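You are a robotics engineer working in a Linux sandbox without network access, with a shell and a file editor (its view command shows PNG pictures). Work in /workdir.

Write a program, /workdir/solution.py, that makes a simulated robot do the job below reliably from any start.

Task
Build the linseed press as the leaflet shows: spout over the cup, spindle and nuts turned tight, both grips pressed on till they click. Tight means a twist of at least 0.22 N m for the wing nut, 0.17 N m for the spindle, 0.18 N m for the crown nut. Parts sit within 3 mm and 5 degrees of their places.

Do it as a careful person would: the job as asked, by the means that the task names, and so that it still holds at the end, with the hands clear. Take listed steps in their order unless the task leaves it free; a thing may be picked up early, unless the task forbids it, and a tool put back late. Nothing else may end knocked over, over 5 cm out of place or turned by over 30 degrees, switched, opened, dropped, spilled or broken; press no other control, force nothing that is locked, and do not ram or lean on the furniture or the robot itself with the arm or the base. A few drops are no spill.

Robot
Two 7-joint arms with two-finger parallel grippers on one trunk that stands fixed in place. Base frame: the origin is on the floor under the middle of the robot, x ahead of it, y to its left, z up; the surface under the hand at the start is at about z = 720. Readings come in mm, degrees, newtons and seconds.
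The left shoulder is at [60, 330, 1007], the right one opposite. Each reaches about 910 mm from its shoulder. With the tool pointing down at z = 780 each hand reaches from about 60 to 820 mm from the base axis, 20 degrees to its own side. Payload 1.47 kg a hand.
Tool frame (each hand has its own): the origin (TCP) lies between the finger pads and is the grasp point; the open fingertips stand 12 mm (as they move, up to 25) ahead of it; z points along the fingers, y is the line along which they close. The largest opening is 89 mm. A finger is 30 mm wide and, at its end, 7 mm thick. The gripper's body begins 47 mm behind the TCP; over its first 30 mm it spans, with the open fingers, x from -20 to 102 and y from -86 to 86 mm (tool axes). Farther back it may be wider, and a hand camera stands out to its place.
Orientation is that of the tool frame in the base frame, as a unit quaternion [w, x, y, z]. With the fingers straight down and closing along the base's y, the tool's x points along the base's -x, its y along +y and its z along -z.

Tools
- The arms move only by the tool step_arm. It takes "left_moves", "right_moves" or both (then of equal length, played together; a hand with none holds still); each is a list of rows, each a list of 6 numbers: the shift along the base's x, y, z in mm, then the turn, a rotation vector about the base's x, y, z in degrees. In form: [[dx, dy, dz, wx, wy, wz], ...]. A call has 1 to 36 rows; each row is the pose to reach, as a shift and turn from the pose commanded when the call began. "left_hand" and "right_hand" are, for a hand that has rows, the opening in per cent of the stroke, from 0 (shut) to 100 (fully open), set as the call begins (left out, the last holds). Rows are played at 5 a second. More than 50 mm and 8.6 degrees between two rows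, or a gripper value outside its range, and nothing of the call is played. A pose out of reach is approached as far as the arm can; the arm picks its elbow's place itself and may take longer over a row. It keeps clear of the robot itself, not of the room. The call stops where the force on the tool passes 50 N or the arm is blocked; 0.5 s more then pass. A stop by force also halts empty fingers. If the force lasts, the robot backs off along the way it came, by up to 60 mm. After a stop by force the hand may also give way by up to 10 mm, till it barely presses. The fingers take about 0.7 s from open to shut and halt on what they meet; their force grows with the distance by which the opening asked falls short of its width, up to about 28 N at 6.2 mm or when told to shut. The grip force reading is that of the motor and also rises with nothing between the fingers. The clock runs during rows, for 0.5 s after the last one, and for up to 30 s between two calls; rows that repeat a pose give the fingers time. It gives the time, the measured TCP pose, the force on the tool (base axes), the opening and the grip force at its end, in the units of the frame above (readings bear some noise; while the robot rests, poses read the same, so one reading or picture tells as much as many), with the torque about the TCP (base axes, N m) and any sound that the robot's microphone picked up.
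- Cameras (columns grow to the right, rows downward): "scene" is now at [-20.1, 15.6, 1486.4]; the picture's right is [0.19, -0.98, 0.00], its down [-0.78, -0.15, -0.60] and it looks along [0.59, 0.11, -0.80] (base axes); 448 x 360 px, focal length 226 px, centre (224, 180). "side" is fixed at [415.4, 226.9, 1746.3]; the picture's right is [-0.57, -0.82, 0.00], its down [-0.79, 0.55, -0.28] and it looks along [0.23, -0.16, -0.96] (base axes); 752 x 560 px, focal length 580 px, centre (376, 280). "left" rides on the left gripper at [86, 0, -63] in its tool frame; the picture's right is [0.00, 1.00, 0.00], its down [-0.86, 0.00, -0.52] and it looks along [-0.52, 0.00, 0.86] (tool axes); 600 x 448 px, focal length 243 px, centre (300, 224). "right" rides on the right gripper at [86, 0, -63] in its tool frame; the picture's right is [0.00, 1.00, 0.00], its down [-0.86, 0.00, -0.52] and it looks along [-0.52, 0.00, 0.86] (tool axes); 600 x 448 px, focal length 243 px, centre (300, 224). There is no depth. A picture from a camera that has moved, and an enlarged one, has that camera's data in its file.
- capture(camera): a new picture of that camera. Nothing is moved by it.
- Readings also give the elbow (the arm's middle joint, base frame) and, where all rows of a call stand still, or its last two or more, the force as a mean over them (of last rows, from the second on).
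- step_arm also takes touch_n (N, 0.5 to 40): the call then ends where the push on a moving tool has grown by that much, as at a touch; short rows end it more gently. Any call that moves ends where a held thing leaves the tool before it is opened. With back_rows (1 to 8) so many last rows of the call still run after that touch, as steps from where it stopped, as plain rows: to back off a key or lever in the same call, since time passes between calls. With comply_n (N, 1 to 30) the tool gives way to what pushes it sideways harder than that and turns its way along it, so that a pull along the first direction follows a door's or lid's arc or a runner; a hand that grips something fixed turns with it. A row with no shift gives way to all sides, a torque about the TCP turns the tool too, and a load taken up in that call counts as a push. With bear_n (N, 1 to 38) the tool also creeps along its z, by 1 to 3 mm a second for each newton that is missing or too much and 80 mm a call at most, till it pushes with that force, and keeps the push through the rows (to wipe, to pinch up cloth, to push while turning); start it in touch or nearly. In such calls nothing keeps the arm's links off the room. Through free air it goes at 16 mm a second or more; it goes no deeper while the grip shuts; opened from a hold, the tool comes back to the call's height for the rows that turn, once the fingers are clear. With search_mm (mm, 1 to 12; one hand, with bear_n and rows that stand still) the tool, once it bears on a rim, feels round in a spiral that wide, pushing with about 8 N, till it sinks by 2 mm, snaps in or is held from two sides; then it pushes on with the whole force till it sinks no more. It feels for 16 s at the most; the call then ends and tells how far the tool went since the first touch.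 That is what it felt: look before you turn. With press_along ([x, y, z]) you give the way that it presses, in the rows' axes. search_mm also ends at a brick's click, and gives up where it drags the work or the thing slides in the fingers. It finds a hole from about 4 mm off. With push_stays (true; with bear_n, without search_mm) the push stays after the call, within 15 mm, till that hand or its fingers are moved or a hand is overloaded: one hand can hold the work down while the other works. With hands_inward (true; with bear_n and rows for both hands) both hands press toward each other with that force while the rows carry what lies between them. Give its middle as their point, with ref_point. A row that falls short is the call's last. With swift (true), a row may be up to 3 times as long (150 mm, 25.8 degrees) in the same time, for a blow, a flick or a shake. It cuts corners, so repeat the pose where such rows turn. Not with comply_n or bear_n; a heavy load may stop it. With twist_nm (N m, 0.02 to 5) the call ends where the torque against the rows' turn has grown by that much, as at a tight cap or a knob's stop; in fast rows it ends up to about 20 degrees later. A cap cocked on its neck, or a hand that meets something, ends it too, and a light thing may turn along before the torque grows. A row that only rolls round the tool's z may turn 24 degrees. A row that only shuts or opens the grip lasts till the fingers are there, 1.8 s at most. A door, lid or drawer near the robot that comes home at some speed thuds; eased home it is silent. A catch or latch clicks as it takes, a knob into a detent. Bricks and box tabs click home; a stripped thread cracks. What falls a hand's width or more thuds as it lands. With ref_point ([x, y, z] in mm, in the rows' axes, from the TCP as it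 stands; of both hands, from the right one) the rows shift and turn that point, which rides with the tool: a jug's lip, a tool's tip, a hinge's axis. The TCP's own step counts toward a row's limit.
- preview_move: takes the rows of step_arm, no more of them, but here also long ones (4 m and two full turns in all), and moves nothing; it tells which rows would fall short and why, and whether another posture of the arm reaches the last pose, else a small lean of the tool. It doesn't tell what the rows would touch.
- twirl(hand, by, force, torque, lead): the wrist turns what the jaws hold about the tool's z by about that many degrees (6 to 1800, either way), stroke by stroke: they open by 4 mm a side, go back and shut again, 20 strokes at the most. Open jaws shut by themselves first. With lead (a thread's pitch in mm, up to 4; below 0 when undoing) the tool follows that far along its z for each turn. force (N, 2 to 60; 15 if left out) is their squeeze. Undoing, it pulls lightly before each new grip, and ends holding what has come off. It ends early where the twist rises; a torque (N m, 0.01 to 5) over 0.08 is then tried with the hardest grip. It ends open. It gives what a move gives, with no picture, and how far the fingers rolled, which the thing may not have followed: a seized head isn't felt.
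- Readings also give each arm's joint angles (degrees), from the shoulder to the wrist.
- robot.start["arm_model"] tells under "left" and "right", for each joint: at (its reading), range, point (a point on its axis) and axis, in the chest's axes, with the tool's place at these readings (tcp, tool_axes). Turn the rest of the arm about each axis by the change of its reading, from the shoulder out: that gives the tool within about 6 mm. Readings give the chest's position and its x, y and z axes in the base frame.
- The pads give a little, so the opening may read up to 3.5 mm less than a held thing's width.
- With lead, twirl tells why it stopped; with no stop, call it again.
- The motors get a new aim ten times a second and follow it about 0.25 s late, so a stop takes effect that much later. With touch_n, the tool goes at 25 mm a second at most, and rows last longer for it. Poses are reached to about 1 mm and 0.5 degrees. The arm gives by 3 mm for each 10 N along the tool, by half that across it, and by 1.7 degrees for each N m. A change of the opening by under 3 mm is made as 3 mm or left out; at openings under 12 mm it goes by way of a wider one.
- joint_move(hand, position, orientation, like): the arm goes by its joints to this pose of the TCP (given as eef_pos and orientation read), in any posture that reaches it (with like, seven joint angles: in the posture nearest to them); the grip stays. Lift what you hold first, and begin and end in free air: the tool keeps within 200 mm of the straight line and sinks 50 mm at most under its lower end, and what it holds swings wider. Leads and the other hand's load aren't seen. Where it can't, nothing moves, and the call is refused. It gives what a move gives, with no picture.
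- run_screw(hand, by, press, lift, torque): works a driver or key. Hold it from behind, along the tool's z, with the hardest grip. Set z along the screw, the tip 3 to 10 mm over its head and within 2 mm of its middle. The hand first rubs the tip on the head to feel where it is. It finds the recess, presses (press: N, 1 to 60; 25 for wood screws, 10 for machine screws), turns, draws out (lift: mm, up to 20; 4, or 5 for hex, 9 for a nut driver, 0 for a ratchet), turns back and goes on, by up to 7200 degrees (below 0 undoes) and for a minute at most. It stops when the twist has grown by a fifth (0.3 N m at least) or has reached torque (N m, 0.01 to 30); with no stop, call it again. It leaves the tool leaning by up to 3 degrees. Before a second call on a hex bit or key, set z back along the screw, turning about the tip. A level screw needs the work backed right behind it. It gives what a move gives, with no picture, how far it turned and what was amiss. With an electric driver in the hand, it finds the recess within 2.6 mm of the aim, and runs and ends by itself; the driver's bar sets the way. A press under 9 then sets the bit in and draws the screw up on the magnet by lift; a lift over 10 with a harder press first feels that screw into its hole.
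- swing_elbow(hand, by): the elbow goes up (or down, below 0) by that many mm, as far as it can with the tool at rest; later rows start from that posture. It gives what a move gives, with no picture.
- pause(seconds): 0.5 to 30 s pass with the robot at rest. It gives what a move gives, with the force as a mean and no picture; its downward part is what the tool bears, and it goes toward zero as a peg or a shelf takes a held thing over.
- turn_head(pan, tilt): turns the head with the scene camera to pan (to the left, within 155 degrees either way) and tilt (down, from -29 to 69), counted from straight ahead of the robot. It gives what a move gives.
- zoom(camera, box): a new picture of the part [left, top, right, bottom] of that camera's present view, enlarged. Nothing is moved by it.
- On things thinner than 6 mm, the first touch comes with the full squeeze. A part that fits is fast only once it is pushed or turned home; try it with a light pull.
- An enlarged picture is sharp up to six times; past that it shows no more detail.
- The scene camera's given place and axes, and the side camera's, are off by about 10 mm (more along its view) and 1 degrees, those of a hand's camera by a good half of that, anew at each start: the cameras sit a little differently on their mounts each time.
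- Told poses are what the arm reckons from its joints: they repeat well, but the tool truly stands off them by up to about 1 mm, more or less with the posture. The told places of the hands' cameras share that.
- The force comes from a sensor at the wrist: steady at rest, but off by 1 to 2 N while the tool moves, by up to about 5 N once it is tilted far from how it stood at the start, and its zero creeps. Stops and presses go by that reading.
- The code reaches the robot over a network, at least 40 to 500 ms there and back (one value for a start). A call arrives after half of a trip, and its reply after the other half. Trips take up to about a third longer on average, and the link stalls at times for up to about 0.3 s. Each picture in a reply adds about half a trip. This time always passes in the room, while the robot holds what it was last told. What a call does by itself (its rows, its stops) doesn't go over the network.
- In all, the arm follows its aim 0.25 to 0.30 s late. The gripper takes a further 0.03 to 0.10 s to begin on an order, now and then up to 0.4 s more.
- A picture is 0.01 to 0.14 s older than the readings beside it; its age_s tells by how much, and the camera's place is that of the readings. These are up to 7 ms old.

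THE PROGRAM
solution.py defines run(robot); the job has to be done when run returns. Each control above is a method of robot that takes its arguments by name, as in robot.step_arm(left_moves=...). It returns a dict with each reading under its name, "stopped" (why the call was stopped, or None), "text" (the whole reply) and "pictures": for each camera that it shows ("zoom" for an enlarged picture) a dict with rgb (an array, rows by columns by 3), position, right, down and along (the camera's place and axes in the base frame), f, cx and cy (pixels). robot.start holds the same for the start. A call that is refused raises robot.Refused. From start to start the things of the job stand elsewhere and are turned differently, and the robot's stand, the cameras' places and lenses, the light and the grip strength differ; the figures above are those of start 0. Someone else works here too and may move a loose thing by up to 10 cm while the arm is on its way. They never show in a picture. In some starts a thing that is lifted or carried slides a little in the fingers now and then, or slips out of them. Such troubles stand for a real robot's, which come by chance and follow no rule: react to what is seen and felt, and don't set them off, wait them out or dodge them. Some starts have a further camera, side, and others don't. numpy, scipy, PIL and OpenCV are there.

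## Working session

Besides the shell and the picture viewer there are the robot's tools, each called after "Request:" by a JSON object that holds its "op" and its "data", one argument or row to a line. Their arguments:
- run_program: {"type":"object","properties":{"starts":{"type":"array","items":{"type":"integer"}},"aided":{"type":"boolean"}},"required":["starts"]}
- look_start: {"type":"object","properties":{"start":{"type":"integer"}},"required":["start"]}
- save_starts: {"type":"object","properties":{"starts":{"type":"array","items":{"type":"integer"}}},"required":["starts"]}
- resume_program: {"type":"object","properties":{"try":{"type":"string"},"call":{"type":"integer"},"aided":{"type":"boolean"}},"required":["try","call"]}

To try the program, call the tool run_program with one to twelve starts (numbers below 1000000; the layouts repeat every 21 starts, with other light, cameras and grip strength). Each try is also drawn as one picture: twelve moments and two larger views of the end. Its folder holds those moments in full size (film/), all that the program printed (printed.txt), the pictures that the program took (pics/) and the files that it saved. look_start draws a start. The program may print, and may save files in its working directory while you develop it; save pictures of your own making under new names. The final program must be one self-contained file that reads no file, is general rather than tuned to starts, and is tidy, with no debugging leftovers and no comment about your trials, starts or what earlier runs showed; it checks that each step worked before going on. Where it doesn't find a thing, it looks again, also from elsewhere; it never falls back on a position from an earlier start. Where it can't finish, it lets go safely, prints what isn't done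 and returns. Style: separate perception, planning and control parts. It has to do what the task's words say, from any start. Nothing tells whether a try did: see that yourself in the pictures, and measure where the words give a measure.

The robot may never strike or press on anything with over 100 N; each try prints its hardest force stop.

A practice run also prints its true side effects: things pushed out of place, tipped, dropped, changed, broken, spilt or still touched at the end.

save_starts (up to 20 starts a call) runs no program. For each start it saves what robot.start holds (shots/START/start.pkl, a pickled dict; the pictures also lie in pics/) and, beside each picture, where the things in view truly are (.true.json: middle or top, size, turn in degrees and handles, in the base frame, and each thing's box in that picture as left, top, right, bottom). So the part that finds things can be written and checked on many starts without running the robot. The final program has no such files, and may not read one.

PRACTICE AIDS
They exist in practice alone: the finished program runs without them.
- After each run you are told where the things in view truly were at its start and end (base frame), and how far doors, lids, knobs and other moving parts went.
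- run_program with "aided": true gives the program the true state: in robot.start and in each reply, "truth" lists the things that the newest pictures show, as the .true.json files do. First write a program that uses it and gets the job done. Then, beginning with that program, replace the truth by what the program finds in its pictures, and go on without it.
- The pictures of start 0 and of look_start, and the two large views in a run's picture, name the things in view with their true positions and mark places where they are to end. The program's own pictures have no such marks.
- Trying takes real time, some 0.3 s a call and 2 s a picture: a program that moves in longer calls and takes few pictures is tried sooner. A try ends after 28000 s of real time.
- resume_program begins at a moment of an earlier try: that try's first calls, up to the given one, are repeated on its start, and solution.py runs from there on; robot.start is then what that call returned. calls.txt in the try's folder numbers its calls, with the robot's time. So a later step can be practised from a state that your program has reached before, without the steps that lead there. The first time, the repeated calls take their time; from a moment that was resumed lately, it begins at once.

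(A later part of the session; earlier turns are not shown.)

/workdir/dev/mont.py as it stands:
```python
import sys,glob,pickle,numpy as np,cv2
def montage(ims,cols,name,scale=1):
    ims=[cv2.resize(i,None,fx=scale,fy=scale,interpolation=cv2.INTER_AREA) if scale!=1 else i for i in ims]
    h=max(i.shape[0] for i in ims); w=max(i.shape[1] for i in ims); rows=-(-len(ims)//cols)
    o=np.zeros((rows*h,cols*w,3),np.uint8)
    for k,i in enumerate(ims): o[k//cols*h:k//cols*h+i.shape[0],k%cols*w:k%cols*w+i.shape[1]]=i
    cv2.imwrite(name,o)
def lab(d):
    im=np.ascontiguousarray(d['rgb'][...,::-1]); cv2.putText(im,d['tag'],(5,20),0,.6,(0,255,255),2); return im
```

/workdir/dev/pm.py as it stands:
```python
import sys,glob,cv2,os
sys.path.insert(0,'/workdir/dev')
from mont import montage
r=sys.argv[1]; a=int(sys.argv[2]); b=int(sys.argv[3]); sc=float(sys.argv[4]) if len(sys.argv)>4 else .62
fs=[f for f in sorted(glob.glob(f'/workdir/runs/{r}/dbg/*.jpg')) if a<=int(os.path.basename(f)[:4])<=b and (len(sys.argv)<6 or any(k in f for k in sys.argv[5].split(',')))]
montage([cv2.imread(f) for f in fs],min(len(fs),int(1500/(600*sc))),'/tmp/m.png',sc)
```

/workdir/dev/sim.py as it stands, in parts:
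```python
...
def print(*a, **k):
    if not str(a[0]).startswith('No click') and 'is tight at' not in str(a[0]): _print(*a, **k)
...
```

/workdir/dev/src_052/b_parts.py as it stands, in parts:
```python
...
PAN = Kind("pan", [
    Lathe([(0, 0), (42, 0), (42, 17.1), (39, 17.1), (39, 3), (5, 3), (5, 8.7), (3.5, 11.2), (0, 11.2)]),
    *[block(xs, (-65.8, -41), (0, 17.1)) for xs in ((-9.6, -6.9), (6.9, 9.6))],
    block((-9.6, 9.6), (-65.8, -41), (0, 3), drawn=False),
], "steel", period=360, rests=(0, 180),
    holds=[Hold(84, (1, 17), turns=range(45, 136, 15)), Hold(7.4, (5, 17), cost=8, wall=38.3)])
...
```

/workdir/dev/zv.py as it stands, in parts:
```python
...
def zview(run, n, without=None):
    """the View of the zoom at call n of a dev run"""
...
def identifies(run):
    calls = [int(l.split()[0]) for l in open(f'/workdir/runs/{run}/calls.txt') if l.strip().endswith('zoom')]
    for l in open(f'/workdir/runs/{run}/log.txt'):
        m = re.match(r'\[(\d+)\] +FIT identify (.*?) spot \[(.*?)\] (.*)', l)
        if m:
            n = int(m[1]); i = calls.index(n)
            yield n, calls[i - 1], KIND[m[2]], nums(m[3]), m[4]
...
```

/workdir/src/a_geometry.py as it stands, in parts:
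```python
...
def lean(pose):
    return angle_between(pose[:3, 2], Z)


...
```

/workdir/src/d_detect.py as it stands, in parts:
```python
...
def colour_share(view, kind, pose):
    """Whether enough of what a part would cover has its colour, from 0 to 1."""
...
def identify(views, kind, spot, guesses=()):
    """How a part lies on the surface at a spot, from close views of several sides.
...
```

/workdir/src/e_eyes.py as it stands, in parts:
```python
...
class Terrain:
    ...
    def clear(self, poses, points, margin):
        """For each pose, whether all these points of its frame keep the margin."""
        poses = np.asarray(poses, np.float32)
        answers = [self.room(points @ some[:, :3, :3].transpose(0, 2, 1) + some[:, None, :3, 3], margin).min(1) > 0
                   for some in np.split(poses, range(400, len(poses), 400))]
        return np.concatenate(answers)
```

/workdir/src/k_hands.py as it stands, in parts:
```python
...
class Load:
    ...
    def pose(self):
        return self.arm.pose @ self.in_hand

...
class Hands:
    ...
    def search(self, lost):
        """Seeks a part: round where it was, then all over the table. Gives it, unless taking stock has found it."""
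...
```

```bash
cd /workdir; N=150 W=170 ./lg 054_start429 720 1010 'TROUBLE|PLAN|STEP|identify|LOWER|PRINT|TIGHTEN|HINTS|FIT'
```

```text
[743] =========== STEP 15 spindle cpu 6 wall 1869
[750] FIT identify spindle spot [642.45 -293.03 720.] 0.80 n=366 mid [643.65 -296.93 731.65] lean 80
[750] PLAN bar 2.7s (left 29.3 lean 20 20 tcp [-50.0 2.0 41.0] w 8 from [781.0 40.0 720.0] to [370.0 60.0 720.0] 0 24.0 20.0)
[750] PLAN grip 1.0s (left 15.9 lean 45 45 tcp [-18.0 0.0 37.0] w 23 from [378.0 51.0 731.0] to [400.0 0.0 720.0] 0 39.0 35.0)
[750] PLAN grip 1.2s (left 16.5 lean 30 60 tcp [19.0 0.0 34.0] w 23 from [425.0 137.0 731.0] to [415.0 -45.0 720.0] 0 39.0 35.0)
[750] PLAN spindle 0.3s None
[750] PLAN spindle 0.6s None
[750] PLAN spindle 0.4s None
[750] PLAN spindle 0.4s None
[750] PLAN spindle 0.4s None
[750] PLAN spindle 0.4s None
[750] PLAN spindle 0.5s None
[755] FIT look_at spindle 0.74 n=155 at [604.1 -317.6 725.] d [0.5 0. 0.6] w [-0. -0. -0.2]
[755] FIT look_at spindle 0.74 n=155 at [603.8 -317.6 724.8] d [-0.3 0. -0.4] w [-0.1 0.1 0.]
[766] FIT identify spindle spot [551.35 -260.09 720.] 0.73 n=403 mid [580.09 -265.12 732.2] lean 80
[766] PLAN spindle 0.4s (right 10.7 lean 20 60 tcp [15.0 0.0 71.0] w 27.8 from [583.0 -310.0 724.0] to [612.0 45.0 849.0] 0 43.8 39.8)
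[769] FIT look_at spindle 0.72 n=256 at [582.7 -308.7 725.4] d [-0.2 1.4 1.2] w [-0. 0. -0.1]
[769] FIT look_at spindle 0.73 n=256 at [582.7 -309. 725.5] d [0. -0.3 -0.1] w [-0.3 -0. 0.]
[778] FIT look_at_press base 0.59 n=214 at [611.5 44.9 720.6] d [-0.3 0.2 0.1] w [0. 0. 0.2]
[778] FIT look_at_press base 0.59 n=214 at [611.5 44.9 720.6] d [-0.3 0.2 0.1] w [0. 0. 0.2]
[780] FIT look_in_hand spindle 0.58 n=311 at [611.5 43.8 903.1] d [-1. -0.4 0.4] w [-0.1 -0.3 -0.4]
[781] FIT line_up crosshead 0.80 n=200 at [612.4 45.2 859.4] d [0.6 0.6 0.2] w [0. 0. 0.]
[785] LOWER True 11.3 (short 10)
[791] FIT reach_for spindle 0.74 n=272 at [612.6 45.2 860.1] d [0.2 0. 1.4] w [0. -0. 0.]
[839] TIGHTEN 0.39
[839] PRINT The spindle is tight at 0.39 N m.
[843] FIT check spindle 0.73 n=223 at [612.9 45.2 849.6] d [0.8 0.6 0.9] w [-0. -0.4 0.]
[843] =========== STEP 16 bar cpu 21 wall 2273
[850] FIT read_turn guide 0.72 n=277 at [612.4 44.9 847.4] d [-0.6 0.3 -1.3] w [0. 0. -0.9] yaw 108.4
[850] FIT read_turn guide 0.72 n=277 at [612.4 45. 847.4] d [-0.4 -0.2 -1.3] w [0. 0. 3.1] yaw 108.3
[850] FIT read_turn guide 0.72 n=277 at [612.4 44.9 847.4] d [-0.9 0.7 -1.3] w [0. 0. -4.9] yaw 108.3
[850] FIT read_turn guide 0.68 n=294 at [612.4 44.9 847.4] d [-1.4 1.7 -1.3] w [0. 0. -8.8] yaw 108.4
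[850] FIT read_turn guide 0.73 n=277 at [612.4 44.9 847.4] d [0.6 -0.3 -1.3] w [0. 0. 3.] yaw 108.2
[850] FIT read_turn guide 0.73 n=277 at [612.4 45. 847.4] d [0.6 -0.3 -1.3] w [0. 0. -0.9] yaw 108.4
[850] FIT read_turn guide 0.72 n=277 at [612.4 44.9 847.4] d [0.6 -0.3 -1.3] w [0. 0. -4.9] yaw 108.4
[850] FIT read_turn guide 0.72 n=277 at [612.4 45. 847.4] d [0.6 -0.3 -1.3] w [0. 0. 7.1] yaw 108.3
[850] PLAN bar 1.2s (right 26.4 lean 20 20 tcp [55.0 -10.0 39.0] w 8 from [781.0 40.0 720.0] to [612.0 45.0 916.0] 0 24.0 20.0)
[850] PLAN bar 1.6s (left 29.3 lean 10 10 tcp [-56.0 -6.0 38.0] w 8 from [781.0 40.0 720.0] to [445.0 -135.0 720.0] 0 24.0 20.0)
[854] FIT look_at bar 0.79 n=649 at [782.8 40.4 720.4] d [2. -0.1 0.4] w [0. 0. -0.]
[862] FIT look_in_hand bar 0.77 n=638 at [443.1 -134.3 744.3] d [-0.9 0.8 -1.1] w [-1.6 0.1 0.8]
[866] PLAN bar 0.1s (left 6.9 lean 0 0 tcp [0.0 0.0 30.0] w 22.8 from [445.0 -135.0 720.0] to [612.0 45.0 916.0] 0 38.8 34.8)
[870] FIT look_at bar 0.76 n=446 at [445.3 -136.1 720.6] d [0.3 -1.1 0.6] w [0. 0. 0.3]
[878] FIT look_at_press base 0.85 n=312 at [611.8 44.1 721.] d [-0. -0.4 0.5] w [0. 0. -0.1]
[880] FIT look_in_hand bar 0.77 n=495 at [611.4 44.2 961.1] d [-0. -0.1 0.9] w [-0.1 0.1 -0.]
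[881] FIT line_up guide 0.64 n=95 at [613. 44. 849.6] d [1.2 -0.5 0.9] w [0. 0. 0.]
[885] LOWER True -0.1 (short 0.0)
[888] FIT check bar 0.76 n=453 at [612.6 45.2 916.8] d [-0.5 1.3 0.9] w [-0.2 -0.3 -0.1]
[888] =========== STEP 17 crown nut cpu 27 wall 2369
[888] PLAN crown nut 0.2s (left 3.2 lean 0 0 tcp [0.0 0.0 30.0] w 26.8 from [696.0 330.0 720.0] to [612.0 44.0 928.0] 0 42.8 38.8)
[892] FIT look_at crown nut 0.89 n=233 at [698.6 330.5 720.8] d [2.4 0.3 0.8] w [0. 0. 0.]
[897] TROUBLE the crown nut slipped out of the fingers
[897] PRINT Trying again: the crown nut slipped out of the fingers.
[907] HINTS [[702.0 159.0 720.0] [519.0 64.0 741.0] [894.0 242.0 720.0]]
[913] FIT identify crown nut spot [701.6 158.82 720.] 0.82 n=306 mid [702.67 159.95 734.16] lean 86
[913] PLAN crown nut 0.2s None
[913] PLAN crown nut 2.2s (left 17.7 lean 11 50 tcp [17.0 0.0 20.0] w 26.8 from [696.0 152.0 733.0] to [428.0 -64.0 726.0] 25 42.8 38.8)
[916] FIT look_at crown nut 0.17 n=222 at [695. 151.3 731.8] d [-0.5 -0.9 -1.6] w [0. -0. -0.5]
[916] FIT look_at crown nut 0.17 n=220 at [695. 151.2 731.8] d [-0. -0.1 -0.1] w [-0.3 0.3 -0.2]
[916] TROUBLE the crown nut is not where it was
[916] PRINT Trying again: the crown nut is not where it was.
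[925] FIT identify crown nut spot [702.67 159.95 720.] NONE
[932] HINTS [[743.0 184.0 720.0] [512.0 89.0 735.0] [894.0 247.0 720.0]]
[938] FIT identify crown nut spot [743.33 184.21 720.] 0.73 n=412 mid [743.27 185.47 733.89] lean 94
[938] PLAN crown nut 0.1s None
[938] PLAN crown nut 2.4s (left 16.7 lean 4 0 tcp [-15.0 0.0 9.0] w 26.8 from [751.0 193.0 734.0] to [470.0 -90.0 733.0] 90 42.8 38.8)
[941] FIT look_at crown nut 0.68 n=311 at [751.4 191.9 734.5] d [0.3 -0.6 0.1] w [0. 0. -0.3]
[941] FIT look_at crown nut 0.75 n=313 at [751.4 191.9 734.5] d [0. 0. -0.3] w [0.8 -0.9 -0.]
[949] FIT look_in_hand crown nut 0.66 n=388 at [470.9 -90.3 758.5] d [-0.3 -0.1 -0.2] w [0. -0.2 -0.]
[953] PLAN crown nut 0.3s (left 15.1 lean 60 30 tcp [-15.0 0.0 23.0] w 26.8 from [470.0 -90.0 733.0] to [612.0 44.0 928.0] 0 42.8 38.8)
[958] FIT look_at crown nut 0.51 n=235 at [468.8 -90.4 733.] d [-1.7 -0.4 -0.4] w [0. 0. 0.3]
[958] FIT look_at crown nut 0.77 n=230 at [470. -90.4 731.7] d [1.2 -0.1 -2.1] w [0. -4.5 0.6]
[967] FIT look_at_press base 0.76 n=285 at [611.8 43.7 720.3] d [-0. -0.7 -0.2] w [0. 0. -0.]
[969] FIT look_in_hand crown nut 0.78 n=197 at [612.1 41.2 959.4] d [0.2 -3.3 -0.2] w [0.6 -0.1 0.1]
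[970] FIT line_up guide 0.74 n=138 at [612.7 45.4 849.6] d [0.9 1.1 0.9] w [0. 0. 0.]
[974] FIT look_in_hand crown nut 0.78 n=195 at [617. 46.7 944.4] d [0.2 -0.2 -0.1] w [0.2 -0.4 0.2]
[974] LOWER False 15.7 (short 6.3)
[974] TROUBLE the crown nut does not go into its place
[974] PRINT Trying again: the crown nut does not go into its place.
[976] TROUBLE J was refused: it found no way there; nothing moved
[980] FIT look_at_press base 0.89 n=222 at [611.5 44.6 720.8] d [-0.3 0.3 0.3] w [0. 0. 0.1]
[982] FIT look_in_hand crown nut 0.82 n=210 at [613.4 43.7 958.7] d [0.9 -0. -1.8] w [0.1 -1.8 -0.2]
[983] FIT line_up guide 0.75 n=189 at [612.5 44.8 849.8] d [0.7 0.5 1.1] w [0. 0. 0.]
[987] FIT look_in_hand crown nut 0.82 n=216 at [613.9 41.1 943.7] d [0.1 0.1 -0.1] w [-0.1 0.1 -0.]
[987] LOWER False 14.8 (short 6.3)
[987] TROUBLE the crown nut does not go into its place
[987] PRINT Trying again: the crown nut does not go into its place.
[991] FIT look_at_press base 0.79 n=153 at [612.3 44.8 720.3] d [0.5 0.5 -0.2] w [0. 0. 0.1]
[993] FIT look_in_hand crown nut 0.77 n=216 at [612. 44.1 960.7] d [-0. 0. -0.] w [0. 0. 0.]
[994] FIT line_up guide 0.71 n=172 at [612.5 44.5 850.3] d [0.7 0.2 1.6] w [0. 0. 0.]
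[998] FIT look_in_hand crown nut 0.76 n=216 at [613.3 40.5 943.6] d [-0.1 -0.1 0.] w [-0. -0. -0.]
[998] LOWER False 14.2 (short 6.3)
[998] TROUBLE the crown nut does not go into its place
[998] PRINT Trying again: the crown nut does not go into its place.
[1003] FIT look_in_hand crown nut 0.77 n=216 at [417.4 -48.6 750.9] d [-0. 0. -0.1] w [-0.1 -0. -0.]
```

```bash
cd /workdir && N=70 W=230 ./lg 054_start429 967 1000; python3 dev/pm.py 054_start429 958 998 0.6
```

```text
[967] FIT look_at_press base 0.76 n=285 at [611.8 43.7 720.3] d [-0. -0.7 -0.2] w [0. 0. -0.]
[968] 1467.9 s l 3x[-0. -0.22 -19.8] -> [611.1 59.5 982.3] F [0.0 -1.0 -0.4] M [0.16 0.0 0.07] w 24.8 
[969] FIT look_in_hand crown nut 0.78 n=197 at [612.1 41.2 959.4] d [0.2 -3.3 -0.2] w [0.6 -0.1 0.1]
[970] FIT line_up guide 0.74 n=138 at [612.7 45.4 849.6] d [0.9 1.1 0.9] w [0. 0. 0.]
[971] 1469.9 s l 5x[0.78 4.54 -14.16 -0.59 0.11 0.] -> [611.6 63.5 968.4] F [-0.4 -1.0 -0.3] M [0.15 -0.04 0.09] w 24.8 
[972] 1471.5 s l 9x[0. -0. -13.] {touch_n: 4} -> [612.0 63.4 967.2] F [0.0 -0.9 0.4] w 24.8 [16 20 1 97 34 57 93] STOP touch; the commanded pose now lies on the rows line as far along as the tool got 
[973] 1488.7 s l 2x[0. 0. 0.] {bear_n: 8 search_mm: 3 press_along: [0 0 -1]} -> [615.7 65.6 966.9] F [-1.5 2.1 7.1] w 24.8 the left tool went since the first touch: [3.7 2.1 -0.2]
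[974] FIT look_in_hand crown nut 0.78 n=195 at [617. 46.7 944.4] d [0.2 -0.2 -0.1] w [0.2 -0.4 0.2]
[974] LOWER False 15.7 (short 6.3)
[974] TROUBLE the crown nut does not go into its place
[974] PRINT Trying again: the crown nut does not go into its place.
[975] 1490.4 s l 4x[0. 0. 17.4] {touch_n: 15} -> [614.4 63.1 977.8] F [0.0 -0.8 -0.6] w 24.8 
[976] 1491.6 s l 2x[0. 0. 48.34] -> [613.7 64.2 1025.8] F [0.1 -0.6 -1.0] w 24.8 
[976] J REFUSED it found no way there; nothing moved
[976] TROUBLE J was refused: it found no way there; nothing moved
[977] 1494.4 J l {position: [567.2 12.4 1002.8]} -> [567.5 12.4 1002.8] F [-0.8 -0.2 -0.6] w 24.8 [31 17 1 91 0 63 -2] 
[978] 1497.2 J l {position: [538.9 -57.0 1032.6]} -> [538.9 -57.6 1033.4] F [-0.5 0.5 -1.0] w 24.8 [46 16 3 92 -33 62 -100] 
[979] 1498.2 J l {position: [593.9 38.3 1012.8]} -> [593.7 38.5 1012.2] F [-0.6 0.0 -1.0] w 24.8 [36 12 -1 102 -32 51 -109] 
[980] FIT look_at_press base 0.89 n=222 at [611.5 44.6 720.8] d [-0.3 0.3 0.3] w [0. 0. 0.1]
[981] 1499.8 s l 4x[0. 0. -30.] -> [594.3 37.8 983.1] F [-0.3 0.5 -0.9] w 24.8 
[982] FIT look_in_hand crown nut 0.82 n=210 at [613.4 43.7 958.7] d [0.9 -0. -1.8] w [0.1 -1.8 -0.2]
[983] FIT line_up guide 0.75 n=189 at [612.5 44.8 849.8] d [0.7 0.5 1.1] w [0. 0. 0.]
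[984] 1501.9 s l 5x[0.17 0.56 -11.56 -0.11 1.8 0.] -> [594.4 38.7 971.1] F [-0.3 0.4 -0.8] w 24.8 
[985] 1503.5 s l 9x[-0. -0. -13.] {touch_n: 4} -> [594.7 38.7 968.8] F [-0.7 0.8 0.3] w 24.8 [36 15 -1 105 -32 46 -107] STOP touch; the commanded pose now lies on the rows line as far along as the tool got 
[986] 1520.7 s l 2x[0. 0. 0.] {bear_n: 8 search_mm: 3 press_along: [0 0 -1]} -> [595.1 35.2 968.5] F [1.0 3.0 6.4] M [0.02 -0.23 0.0] w 24.8 the left tool went since the first touch: [0.4 -3.3 -0.1]
[987] FIT look_in_hand crown nut 0.82 n=216 at [613.9 41.1 943.7] d [0.1 0.1 -0.1] w [-0.1 0.1 -0.]
[987] LOWER False 14.8 (short 6.3)
[987] TROUBLE the crown nut does not go into its place
[987] PRINT Trying again: the crown nut does not go into its place.
[988] 1522.2 s l 4x[0. 0. 18.05] {touch_n: 15} -> [592.6 33.7 981.0] F [-0.4 0.2 -0.4] w 24.8 
[989] 1523.3 s l 1x[0. 0. 28.66] -> [592.3 33.6 1010.2] F [-0.5 0.4 -0.8] w 24.8 
[990] 1524.8 J l {position: [603.0 26.9 1015.2]} -> [603.0 26.6 1015.0] F [-0.7 -0.1 -0.5] w 24.8 [40 36 0 63 -28 89 -74] 
[991] FIT look_at_press base 0.79 n=153 at [612.3 44.8 720.3] d [0.5 0.5 -0.2] w [0. 0. 0.1]
[992] 1526.3 s l 4x[0. 0. -30.] -> [603.2 26.7 985.7] F [-0.3 0.3 -0.6] w 24.8 
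[993] FIT look_in_hand crown nut 0.77 n=216 at [612. 44.1 960.7] d [-0. 0. -0.] w [0. 0. 0.]
[994] FIT line_up guide 0.71 n=172 at [612.5 44.5 850.3] d [0.7 0.2 1.6] w [0. 0. 0.]
[995] 1528.4 s l 5x[0.7 0.2 -13.42 -0.03 -0.03 0.] -> [604.1 27.1 972.0] F [-0.5 1.0 -0.7] w 24.8 
[996] 1530.1 s l 9x[-0. 0. -13.] {touch_n: 4} -> [604.1 27.0 968.8] F [-0.7 0.7 0.8] M [-0.12 -0.1 -0.02] w 24.8 [39 36 0 70 -29 82 -71] STOP touch; the commanded pose now lies on the rows line as far along as the tool got 
[997] 1547.3 s l 2x[0. 0. 0.] {bear_n: 8 search_mm: 3 press_along: [0 0 -1]} -> [604.3 23.2 968.4] F [0.7 2.1 6.3] M [0.04 -0.17 -0.05] w 24.8 the left tool went since the first touch: [0.0 -3.5 -0.2]
[998] FIT look_in_hand crown nut 0.76 n=216 at [613.3 40.5 943.6] d [-0.1 -0.1 0.] w [-0. -0. -0.]
[998] LOWER False 14.2 (short 6.3)
[998] TROUBLE the crown nut does not go into its place
[998] PRINT Trying again: the crown nut does not go into its place.
[999] 1548.9 s l 4x[0. 0. 18.14] {touch_n: 15} -> [602.3 22.2 981.0] F [-0.4 1.0 -0.7] w 24.8 
[1000] 1549.9 s l 1x[0. 0. 4.91] -> [602.0 22.6 985.9] F [-0.4 0.7 -1.0] w 24.8 
```

View /tmp/m.png

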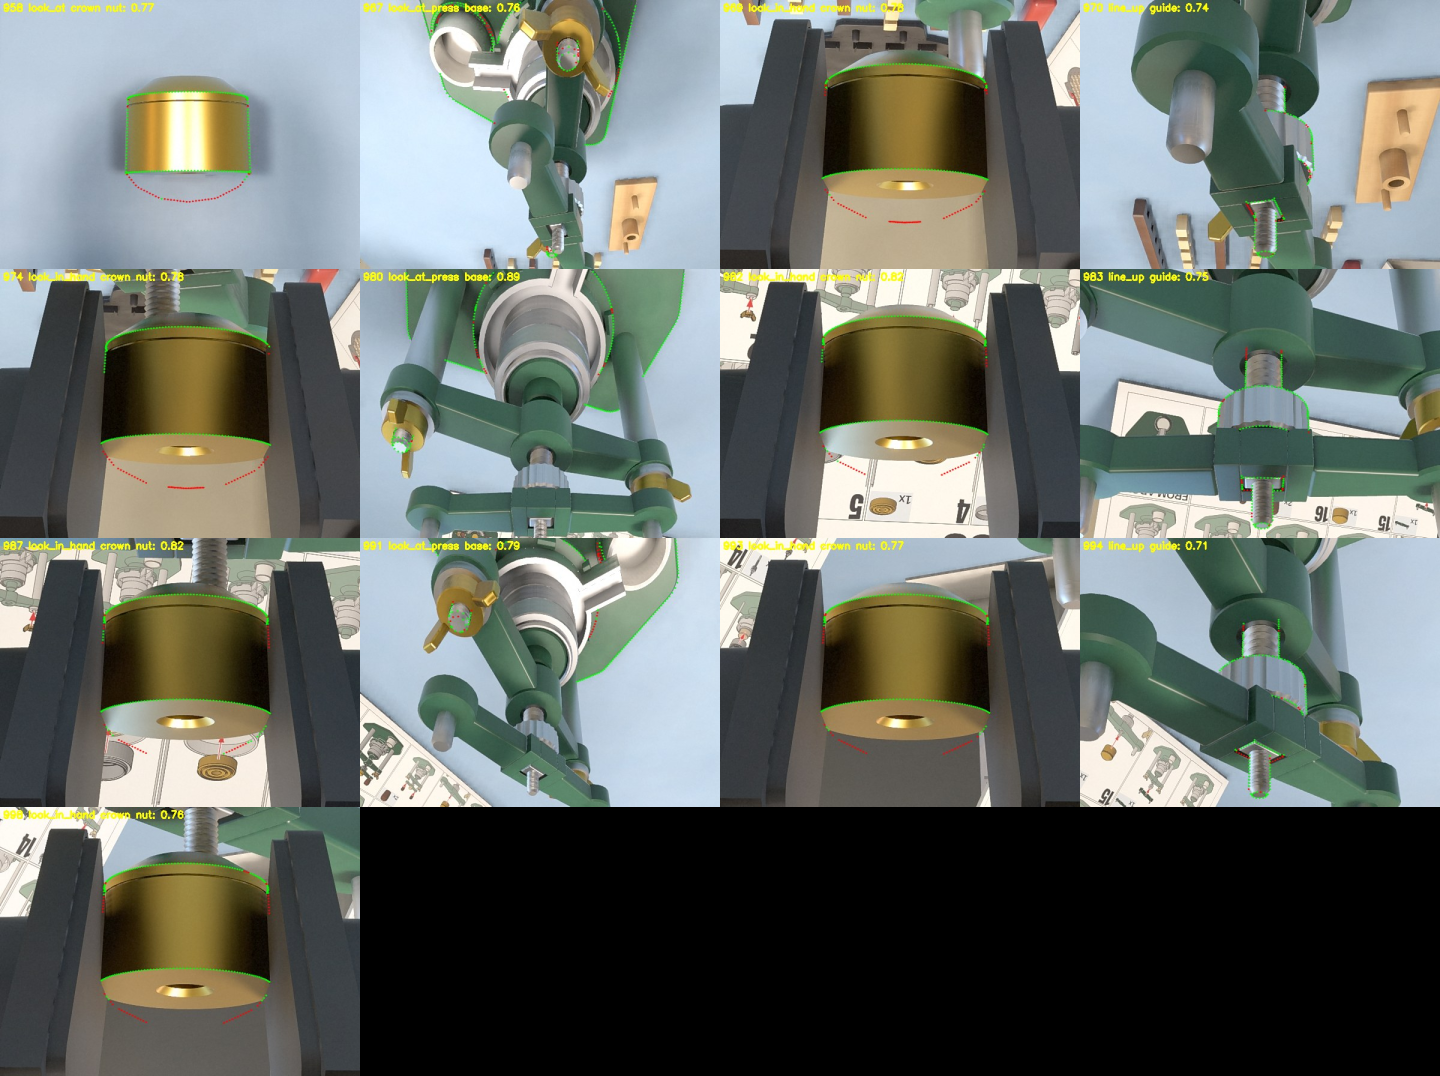

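```bash
cd /workdir && sed -n '/^def identify/,$p' src/d_detect.py; sed -n '/^def refine(/,$p' src/c_edges.py; python3 dev/pm.py 054_start429 913 949 0.6
```

```text
def identify(views, kind, spot, guesses=()):
    """How a part lies on the surface at a spot, from close views of several sides.

    The guesses and the rests that it has on a flat top are tried first, then all ways of leaning.
    """
    levels = {0.0, max(round(spot[2] - TABLE), 0)} if spot[2] < TABLE + 25 else {spot[2] - TABLE}
    slack = (5, 5, 5, 7, 7, 7 * bool(kind.period))

    def best(attitudes, step, keep):
        rough = []
        for (rest, spin), level in itertools.product(attitudes, levels):
            poses = [moved(kind.resting(*spot[:2], angle, rest, spin), level * Z)
                     for angle in kind.headings(rest, step)]
            rough += sweep(views[0], kind.shape, poses, 20 + 0.3 * kind.shape.radius, keep=2)
        rough.sort(key=lambda fit: -fit.score * fit.points ** 0.2)
        return [refine_in_all(views, kind.shape, fit.pose, slack) for fit in rough[:keep]]

    def colour(fit):
        return min(colour_share(view, kind, fit.pose) for view in views)

    def likeliest(fits):
        """The fit that accounts for most edges. The clearer the pictures, the more an edge they lack counts."""
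        weights = []
        for fit in fits:
            lowest = apply(fit.pose, kind.shape.surface)[:, 2].min() - TABLE
            weights.append(fit.points * colour(fit) * np.interp(lowest, (-9, -5), (0.3, 1))
                           * np.interp(min(abs(lowest - level) for level in levels), (2.5, 5), (1, 0.75)))
        scores = np.array([fit.score for fit in fits])
        chance = max(Fit.CHANCE, 0.7 * scores[np.argmax((scores - Fit.CHANCE) * weights)])
        return fits[np.argmax((scores - chance) * weights)]

    fits = [refine_in_all(views, kind.shape, pose, np.multiply(slack, 0.4)) for pose in guesses]
    fits += best([(rest, 0) for rest in kind.rests], 6 if kind.shape.radius > 45 else 12, 16)
    if not fits:
        return None
    if likeliest(fits).score < 0.7:
        leans = range(12, 91 if kind.two_ended else 180, 13)
        spins = range(0, kind.period, kind.period // 6) if kind.period else (0,)
        fits += best(itertools.product(leans, spins), 15, 12)
    fit = likeliest(fits)
    if kind is PAN and fit.sure:
        fit = with_spout(views, fit)
    return fit if fit.sure and colour(fit) > 0.6 else None


def sight_in_hand(view, kind, tool, in_hand):
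    """Fits a held part, which can have slid and turned between the pads. The pose is in the base frame."""
    slack, pads = (2, 0.3, 2, 0.4, 3, 2 * bool(kind.period)), apply(tool, 16 * Z)
    fit = refine([view], kind.shape, tool @ in_hand, slack, tool)
    if fit.score > 0.7:
        return fit

    def turned(angles):
        return [turned_about(tool @ in_hand, pads, angle * tool[:3, 1]) for angle in angles]

    guesses = [moved(pose, depth * tool[:3, 2]) for pose in turned((0, -6, 6, -13, 13, -22, 22)) for depth in (0, 6)]
    nearby = [(refine([view], kind.shape, pose, slack, tool), 0.04) for pose in turned((-4, 4))]
    farther = [(refine([view], kind.shape, rough.pose, (5, 0.3, 5, 0.4, 6, slack[5]), tool), 0.09)
               for rough in sweep(view, kind.shape, guesses, 12, view.camera[:3, :2].T, keep=5)]
    between_pads = [(other, doubt) for other, doubt in nearby + farther
                    if abs((inverse(tool) @ other.pose - in_hand)[1, 3]) < 2]
    return max([(fit, 0), *between_pads], key=lambda entry: entry[0].score - entry[1])[0]
def refine(views, shape, pose, slack, axes=None, spreads=(4.0, 2.5, 1.5, 1.0)):
    """Fits a pose that is nearly right. slack: three shifts and three turns along the given axes."""
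    axes = np.eye(3) if axes is None else axes[:3, :3]
    slack = np.asarray(slack, float)
    free = slack > 0
    pivot = apply(pose, shape.middle)

    def placed(values):
        step = np.zeros(6)
        step[free] = values
        return moved(turned_about(pose, pivot, axes @ step[3:]), axes @ step[:3])

    def scene(values):
        at = placed(values)
        return [(view, view.camera, shape, at) for view in views]

    values, score, points = adjust(scene, slack[free], spreads)
    return Fit(placed(values), score, points)


def sweep(view, shape, poses, reach, plane=(X, Y), keep=3):
    """Slides each pose by up to reach in a plane and returns the best few places, best first."""
    found = []
    for pose in poses:
        middle = apply(pose, shape.middle)
        size = view.pixel_size(middle)
        shrink = int(np.clip(round(0.5 / size), 1, 4))
        outline = Outline(view, shape, pose, spacing=4.0 * shrink)
        if len(outline) < 12:
            continue
        middle = apply(pose, outline.points.mean(0))
        slope = np.column_stack([view.project(middle + way) - view.project(middle) for way in plane])
        span = int(min(reach * np.abs(slope).sum(1).max() / shrink, 110)) + 1
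        votes = outline.votes(span, shrink)
        rows, columns = np.nonzero(votes >= cv2.dilate(votes, np.ones((5, 5))))
        steps = np.linalg.solve(slope, np.array([columns - span, rows - span], float) * shrink).T
        scores = votes[rows, columns] * (np.linalg.norm(steps, axis=1) <= reach)
        found += [Fit(moved(pose, steps[k] @ np.array(plane)), float(scores[k]), len(outline))
                  for k in np.argsort(-scores)[:keep] if scores[k] > 0]
    return sorted(found, key=lambda fit: -fit.score)[:keep]


def locate(view, shape, poses, reach, slack, axes=None, keep=3):
    """Searches about the given poses, in the plane of the first two axes, and returns the best fit."""
    plane = (X, Y) if axes is None else axes[:3, :2].T
    fits = [refine([view], shape, rough.pose, slack, axes) for rough in sweep(view, shape, poses, reach, plane, keep)]
    return max(fits, key=lambda fit: fit.score, default=Fit(poses[0]))


def follow(view, shape, pose, reach, slack, turns=(0,)):
    """Fits a shape that should have this pose, and searches round it where that does not fit well."""
    fit, middle = refine([view], shape, pose, slack), apply(pose, shape.middle)
    planes = [(X, Y)]
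    if unit(view.eye - middle)[2] < 0.6:
        planes.append((unit(np.cross(view.eye - middle, Z)), Z))
    poses = [turned_about(pose, middle, angle * Z) for angle in turns]
    for plane in planes if fit.score < 0.82 else ():
        others = [refine([view], shape, rough.pose, slack) for rough in sweep(view, shape, poses, reach, plane)]
        other = max(others, key=lambda other: other.score, default=fit)
        if other.score > fit.score + 0.03 and other.evidence > fit.evidence:
            fit = other
    return fit


def refine_in_all(views, shape, pose, slack):
    """Fits a pose to views from several sides, which may disagree by a trifle. slack is along the shape's axes."""
    pose = refine(views, shape, pose, slack, pose, (9.0, 6.0, 4.0, 3.0)).pose
    fits = [refine([view], shape, pose, (0.6, 0.6, 0.3, 0, 0, 0)) for view in views]
    points = sum(fit.points for fit in fits)
    return Fit(pose, sum(fit.score * fit.points for fit in fits) / max(points, 1), points)
```

View /tmp/m.png

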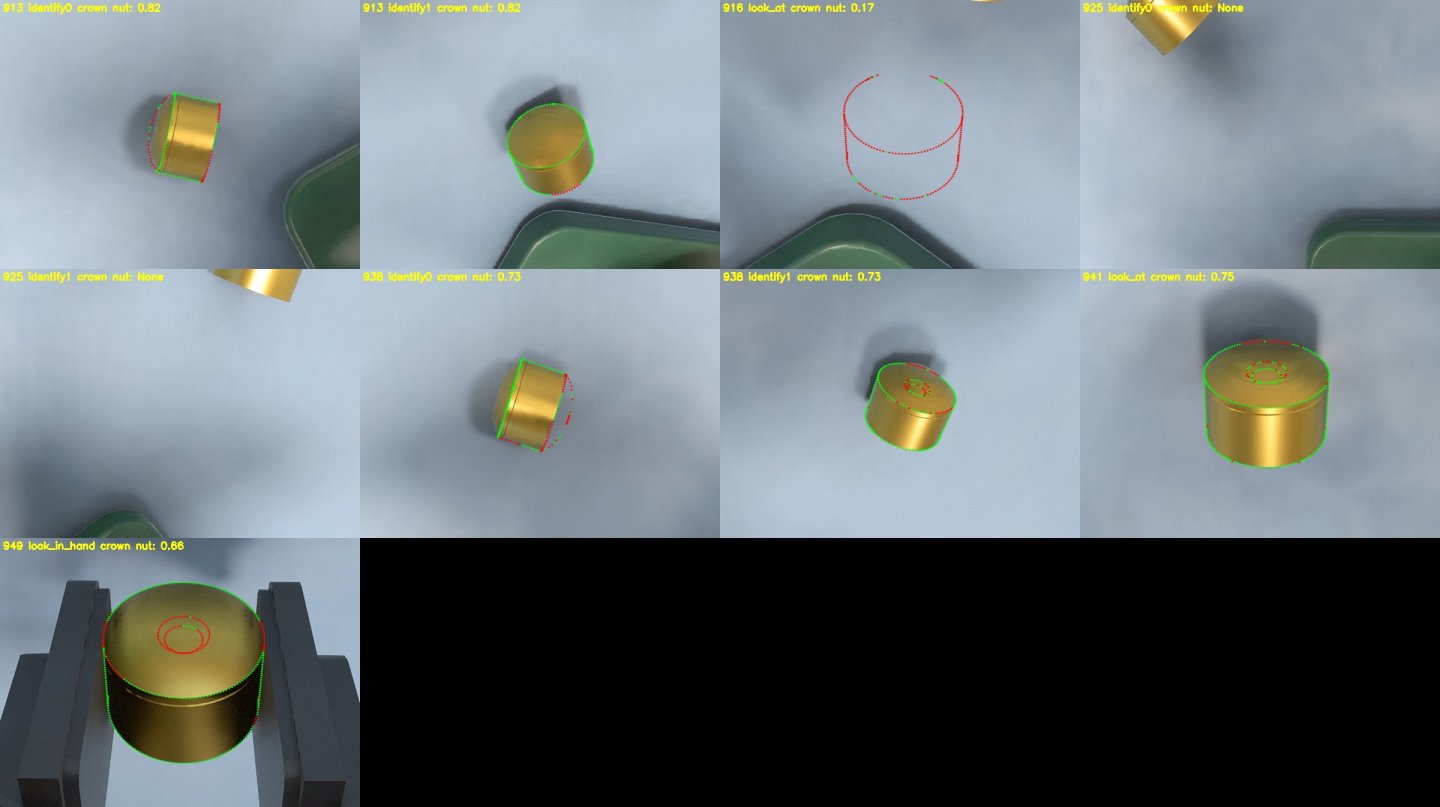

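```bash
cd /workdir && cat dev/refs.py | head -50; echo ------; cat dev/r1.py | head -40; echo -----; sed -n '/^def colour_share/,/^def /p' src/d_detect.py; sed -n '/^class Fit/,/^def /p' src/c_edges.py; grep -l "identify crown" runs/*/log.txt | wc -l; grep -h "identify crown" runs/*/log.txt | grep -v NONE | awk '{print $(NF-6), $(NF-5), $NF}' | tr '\n' ';'
```

```text
exec(open('/workdir/dev/pics.py').read())
R={}
for p in sorted(glob.glob('/workdir/runs/0[23]*_start*/printed.txt')):
    run=os.path.dirname(p); n=int(run.split('start')[1])%21
    m=re.search(r'done (\d+)',open(p).read())
    cks=sorted(glob.glob(run+'/ck_*.pkl'),key=lambda f:int(f.split('_')[-1][:-4]))
    if not m or not cks: continue
    d=pickle.load(open(cks[0],'rb'))
    if d['scene']['built'] or len(d['scene']['loose'])<21: continue
    if n not in R or int(m[1])>=R[n][0]: R[n]=(int(m[1]),[('base',d['scene']['base'])]+[(k,p) for k,p,s in d['scene']['loose']],run)
pickle.dump({n:v[1] for n,v in R.items()},open('/workdir/dev/refs.pkl','wb'))
print({n:v[0] for n,v in sorted(R.items())})
rel=np.array([np.append(apply(p,KIND[k].shape.middle)[:2],apply(p,KIND[k].shape.middle)[:2]-v[1][0][1][:2,3]) for v in R.values() for k,p in v[1][1:]])
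print(np.percentile(rel,[0,1,5,95,99,100],axis=0).round(), np.percentile(np.linalg.norm(rel[:,2:],axis=1),[50,90,95,99,100]))
------
exec(open('/workdir/dev/lv.py').read())
for s in range(20):
    st=pickle.load(open(f'/workdir/shots/{s}/start.pkl','rb'))
    ch={k:Chain(st,k) for k in ('left','right')}
    base=None
    for f in glob.glob(f'/workdir/shots/{s}/pics/*.true.json'):
        for t in json.load(open(f))['things']:
            if t['name']=='press base': base=t
    if not base: print(s,'none'); continue
    P=turn(z=base['yaw']); c=np.array(base['centre']); P[:3,3]=[*(c-apply(P,BASE.shape.middle))[:2],720]
    out=[]
    for nm,p in (('rodA',(-68,0,195)),('rodB',(68,0,195)),('crown',(0,0,232))):
        q=apply(P,p); best=[]
        for k,c_ in ch.items():
            d=heading(bearing(q-c_.shoulder)); offs=np.arange(-100,200,2)
            poses=np.array([frame(q+o*d,turn(z=180)@DOWN) for o in offs]); ok=np.isfinite(c_.solve(poses)[1])
            best.append(int(offs[ok].max()) if ok.any() else -999)
        out.append((nm,best))
    print(s,P[:2,3].round(),base['yaw'],out, st['chest position'])
-----
def colour_share(view, kind, pose):
    """Whether enough of what a part would cover has its colour, from 0 to 1."""
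    if kind.colour == "steel":
        return 1.0
    points = apply(pose, kind.shape.surface[::25])
    points = points[view.shows(points) & ~view.hidden(points)]
    if not len(points):
        return 0.0
    red, green, blue = view.sample(view.project(points), view.rgb)[:, :3].astype(float).T + 4
    own = green > 0.98 * blue if kind.colour == "green" else red > 0.98 * blue
    return min(1.0, 2 * own.mean())


def strays(view, kind, things):
class Fit:
    """A pose found for a shape, with the share of its edge points that the pictures confirm."""

    CHANCE = 0.35  # about the share that a wrong pose can reach

    def __init__(self, pose, score=0.0, points=0):
        self.pose, self.score, self.points = pose, score, points

    @property
    def evidence(self):
        return (self.score - self.CHANCE) * self.points

    @property
    def sure(self):
        return self.score > 0.5 and self.evidence > 20


def refine(views, shape, pose, slack, axes=None, spreads=(4.0, 2.5, 1.5, 1.0)):
9
mid [ 3;n=270 mid 2;n=341 mid 178;n=235 mid 1;mid [ 86;n=333 mid 175;n=299 mid 2;n=235 mid 2;mid [415.47 1;n=375 mid 178;n=306 mid 86;n=412 mid 94;mid [419.7 178;
```

```bash
cd /workdir && grep -ln "identify" /tmp/*.py dev/*.py; ls /tmp/*.pkl | head -20; for f in $(grep -l "FIT identify" runs/*/log.txt); do d=$(dirname $f); [ -d $d/pics ] && echo -n "$(basename $d):$(grep -c 'FIT identify' $f) "; done; echo; cat dev/tumble.py | head -40
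```

```text
/tmp/d_before_edges.py
/tmp/t20.py
/tmp/t23.py
/tmp/t7.py
/tmp/t9.py
dev/run.py
dev/solution_043.py
dev/solution_052.py
dev/zv.py
/tmp/cand.pkl
/tmp/cb.pkl
/tmp/cb2.pkl
/tmp/fa.pkl
/tmp/fb.pkl
/tmp/fing.pkl
/tmp/fing2.pkl
/tmp/sp.pkl
040_start53:7 040_start54:3 040_start57:3 040_start58:1 040_start60:2 040_start61:2 040_start63:2 040_start65:6 040_start69:10 040_start70:3 046_start210:5 046_start211:4 046_start214:26 046_start215:5 046_start219:1 046_start220:25 046_start223:3 046_start226:3 046_start227:2 046_start230:4 047_start220:1 048_start210:1 049_start317:3 049_start319:2 049_start321:3 049_start322:3 049_start323:2 049_start325:3 049_start326:6 049_start327:4 049_start333:2 049_start334:4 050_start326:3 051_start326:1 054_start429:6 
"""usage: tumble.py kinds... : each part in each rest, with the press built up to its step"""
exec(open('/workdir/dev/sim.py').read())
ATTEMPTS = 2
def one(k, rest, spin, angle, xy=(560, -210), n=3):
    step = STEPS[k]
    def edit(sc):
        sc.loose = [t for t in sc.loose if t.kind is RACK]
        for s in STEPS[:k]: sc.built.append(Thing(s.kind, s.seat_pose(sc)))
        sc.loose.append(Thing(step.kind, step.kind.resting(*xy, angle, rest, spin), .9, True))
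    job = make(n, edit); job.done = k; t = time.process_time()
    try: job.do(step); r = 'ok'
    except Trouble as e: r = 'FAIL'
    return f"{r}{sum(x.startswith('move_aside') for x in NOTES)}" + 'd' * sum(x.startswith('draw_near') for x in NOTES)
if sys.argv[0].endswith('tumble.py'):
  for k in map(int, sys.argv[1].split(',')):
    kind = STEPS[k].kind
    for rest in kind.rests:
        t = time.process_time()
        _print(k, kind.name, rest, [one(k, rest, 0, a, (500, 130)) for a in ((0, 75, 190, 265) if rest % 180 or kind.period else (0,))], f'{time.process_time()-t:.0f}s', flush=True)
```

```bash
cd /workdir && cat /tmp/t20.py; echo ----; cat dev/zv.py
```

```text
exec(open('/workdir/dev/zv.py').read())
import time
run='050_start326'
ims=[]
for n,m,kind,spot,txt in identifies(run):
    views=[zview(run,m,kind),zview(run,n,kind)]
    t=time.time()
    for order in (views,views[::-1]):
        fit=identify(order,kind,spot)
        print(n,m,txt,'->',None if fit is None else (round(fit.score,2),fit.points,round(lean(fit.pose)),apply(fit.pose,kind.shape.middle).round(1)),round(time.time()-t,1))
    for v in views:
        im=drawn(v,kind.shape,fit.pose); c=v.project(apply(fit.pose,kind.shape.middle)).astype(int)
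        raw=np.ascontiguousarray(v.rgb[...,::-1])
        for x in (raw,im):
            ims.append(cv2.resize(cv2.getRectSubPix(x,(200,200),tuple(map(float,c))),(300,300)))
cv2.imwrite('/tmp/m.png',np.vstack([np.hstack(ims[i:i+4]) for i in range(0,len(ims),4)]))
----
exec(open('/workdir/dev/logged.py').read())
def zview(run, n, without=None):
    """the View of the zoom at call n of a dev run"""
    side, width = 'left', STROKE
    cks = sorted(int(re.findall(r'ck_(\d+)', f)[0]) for f in glob.glob(f'/workdir/runs/{run}/ck_*.pkl'))
    zooms = sorted(glob.glob(f'/workdir/runs/{run}/pics/*_zoom.json'), key=lambda f: int(os.path.basename(f).split('_')[0]))
    calls = [int(l.split()[0]) for l in open(f'/workdir/runs/{run}/calls.txt') if l.strip().endswith('zoom')]
    f = dict(zip(calls[::-1], zooms[::-1]))[n]
    for l in open(f'/workdir/runs/{run}/log.txt'):
        m = re.match(r'\[(\d+)\] [\d.]+ \w+ ([lr]) .* w ([\d.]+)', l)
        if m and int(m[1]) > n: break
        if m: side, width = {'l': 'left', 'r': 'right'}[m[2]], float(m[3])
    sc, ch, dd = ck(run, max(c for c in cks if c <= n))
    j = json.load(open(f)); rgb = np.array(Image.open(f[:-4] + 'png').convert('RGB'))
    cam = lambda p: frame(p['position'], Rotation.from_matrix(np.column_stack([p['right'], p['down'], p['along']])).as_matrix())
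    st = dd['start']; t0 = frame(st[side + '_eef_pos'], Rotation.from_quat(np.roll(st[side + '_orientation'], -1)).as_matrix())
    tool = cam(j) @ inverse(inverse(t0) @ cam(st['pictures'][side]))
    return View(dict(j, rgb=rgb), tool @ dd['mounts'][side], [(finger_shape(width), tool)] + [(t.kind.shape, t.pose) for t in sc.things if t.kind is not without])
def identifies(run):
    calls = [int(l.split()[0]) for l in open(f'/workdir/runs/{run}/calls.txt') if l.strip().endswith('zoom')]
    for l in open(f'/workdir/runs/{run}/log.txt'):
        m = re.match(r'\[(\d+)\] +FIT identify (.*?) spot \[(.*?)\] (.*)', l)
        if m:
            n = int(m[1]); i = calls.index(n)
            yield n, calls[i - 1], KIND[m[2]], nums(m[3]), m[4]
def drawn(view, shape, pose, crop=None):
    im = np.ascontiguousarray(view.rgb[..., ::-1]).copy()
    o = Outline(view, shape, pose)
    for p, s in zip(o.pixels, o.agreement()):
        cv2.circle(im, tuple(np.round(p * 8).astype(int)), 7, (0, 255, 0) if s > .5 else (0, 0, 255), -1, cv2.LINE_AA, 3)
    return im
```

```bash
cd /workdir && cat > /tmp/t25.py <<'EOF'
exec(open('/workdir/dev/zv.py').read())
import time
ALL=[]
_r=refine_in_all
def refine_in_all(*a):
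    f=_r(*a); ALL.append(f); return f
runs=[os.path.basename(os.path.dirname(f)) for f in sorted(glob.glob('/workdir/runs/*/log.txt')) if os.path.isdir(os.path.dirname(f)+'/pics')]
part=int(sys.argv[1]); out=[]
for run in runs[part::2]:
    for n,m,kind,spot,txt in identifies(run):
        if 'NONE' in txt or kind.two_ended or kind in (PAN,): continue
        if 'lean 0' in txt[-8:] or re.search(r'lean [1-3]$',txt.strip()): continue
        try: views=[zview(run,m,kind),zview(run,n,kind)]
        except Exception as e: print(run,n,'skip',repr(e)[:50]); continue
        ALL.clear(); fit=identify(views,kind,spot)
        if not fit: print(run,n,kind.name,'none'); continue
        flips=[f for f in ALL if f.pose[:3,2]@fit.pose[:3,2]<-0.7]
        o=max(flips,key=lambda f:f.score,default=None)
        cs=lambda f:min(colour_share(v,kind,f.pose) for v in views)
        print(run,n,kind.name,f'{fit.score:.2f}/{fit.points} lean {lean(fit.pose):.0f} c{cs(fit):.2f}', '| flip', o and f'{o.score:.2f}/{o.points} lean {lean(o.pose):.0f} c{cs(o):.2f}',flush=True)
EOF
export OMP_NUM_THREADS=1 OPENBLAS_NUM_THREADS=1; (timeout 560 python3 /tmp/t25.py 0 > /tmp/o0.txt 2>&1 & timeout 560 python3 /tmp/t25.py 1 > /tmp/o1.txt 2>&1; wait); sort -k3,3 /tmp/o0.txt /tmp/o1.txt | cut -c1-120
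```

```text
046_start210 790 crown nut 0.76/349 lean 84 c1.00 | flip None
049_start326 775 crown nut 0.88/233 lean 3 c1.00 | flip 0.64/377 lean 174 c1.00
051_start326 849 crown nut 0.83/369 lean 178 c1.00 | flip 0.84/293 lean 2 c1.00
054_start429 1014 crown nut 0.86/376 lean 178 c1.00 | flip 0.88/291 lean 2 c1.00
054_start429 913 crown nut 0.84/305 lean 86 c1.00 | flip None
054_start429 938 crown nut 0.82/287 lean 85 c1.00 | flip 0.72/408 lean 94 c1.00
040_start69 922 grip 0.82/344 lean 85 c1.00 | flip 0.51/423 lean 94 c1.00
046_start215 835 grip 0.84/333 lean 90 c1.00 | flip None
046_start215 857 grip 0.82/354 lean 84 c1.00 | flip None
046_start226 804 grip 0.79/396 lean 90 c1.00 | flip 0.49/348 lean 88 c1.00
040_start65 568 spindle 0.63/381 lean 80 c1.00 | flip None
040_start65 580 spindle 0.61/377 lean 80 c1.00 | flip None
040_start70 610 spindle 0.64/367 lean 98 c1.00 | flip 0.47/326 lean 60 c1.00
046_start220 575 spindle 0.67/369 lean 80 c1.00 | flip None
046_start220 597 spindle 0.64/372 lean 79 c1.00 | flip 0.45/368 lean 89 c1.00
046_start220 609 spindle 0.65/374 lean 80 c1.00 | flip 0.44/371 lean 88 c1.00
046_start220 623 spindle none
046_start220 658 spindle 0.52/122 lean 49 c1.00 | flip 0.29/314 lean 120 c1.00
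046_start220 693 spindle 0.62/368 lean 81 c1.00 | flip None
046_start220 715 spindle 0.65/377 lean 80 c1.00 | flip None
046_start220 738 spindle 0.70/373 lean 80 c1.00 | flip 0.43/380 lean 82 c1.00
046_start220 762 spindle 0.63/375 lean 79 c1.00 | flip 0.37/374 lean 144 c1.00
046_start220 774 spindle 0.61/375 lean 79 c1.00 | flip 0.34/378 lean 143 c1.00
046_start220 857 spindle 0.61/373 lean 79 c1.00 | flip None
046_start220 869 spindle 0.61/376 lean 79 c1.00 | flip None
046_start223 614 spindle 0.77/360 lean 79 c1.00 | flip None
047_start220 568 spindle 0.75/379 lean 79 c1.00 | flip 0.47/357 lean 79 c1.00
049_start317 597 spindle 0.70/386 lean 79 c1.00 | flip None
049_start322 611 spindle 0.79/368 lean 101 c1.00 | flip 0.41/348 lean 70 c1.00
049_start323 590 spindle 0.78/350 lean 80 c1.00 | flip 0.35/370 lean 109 c1.00
049_start325 586 spindle 0.75/369 lean 78 c1.00 | flip None
049_start333 117 spindle 0.60/380 lean 82 c1.00 | flip None
049_start333 71 spindle 0.61/380 lean 81 c1.00 | flip 0.44/365 lean 94 c1.00
054_start429 750 spindle 0.80/369 lean 80 c1.00 | flip None
054_start429 766 spindle 0.73/403 lean 80 c1.00 | flip None
040_start69 445 wing nut 0.63/422 lean 127 c1.00 | flip 0.44/423 lean 54 c1.00
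040_start69 476 wing nut 0.67/425 lean 126 c1.00 | flip 0.44/423 lean 54 c1.00
```

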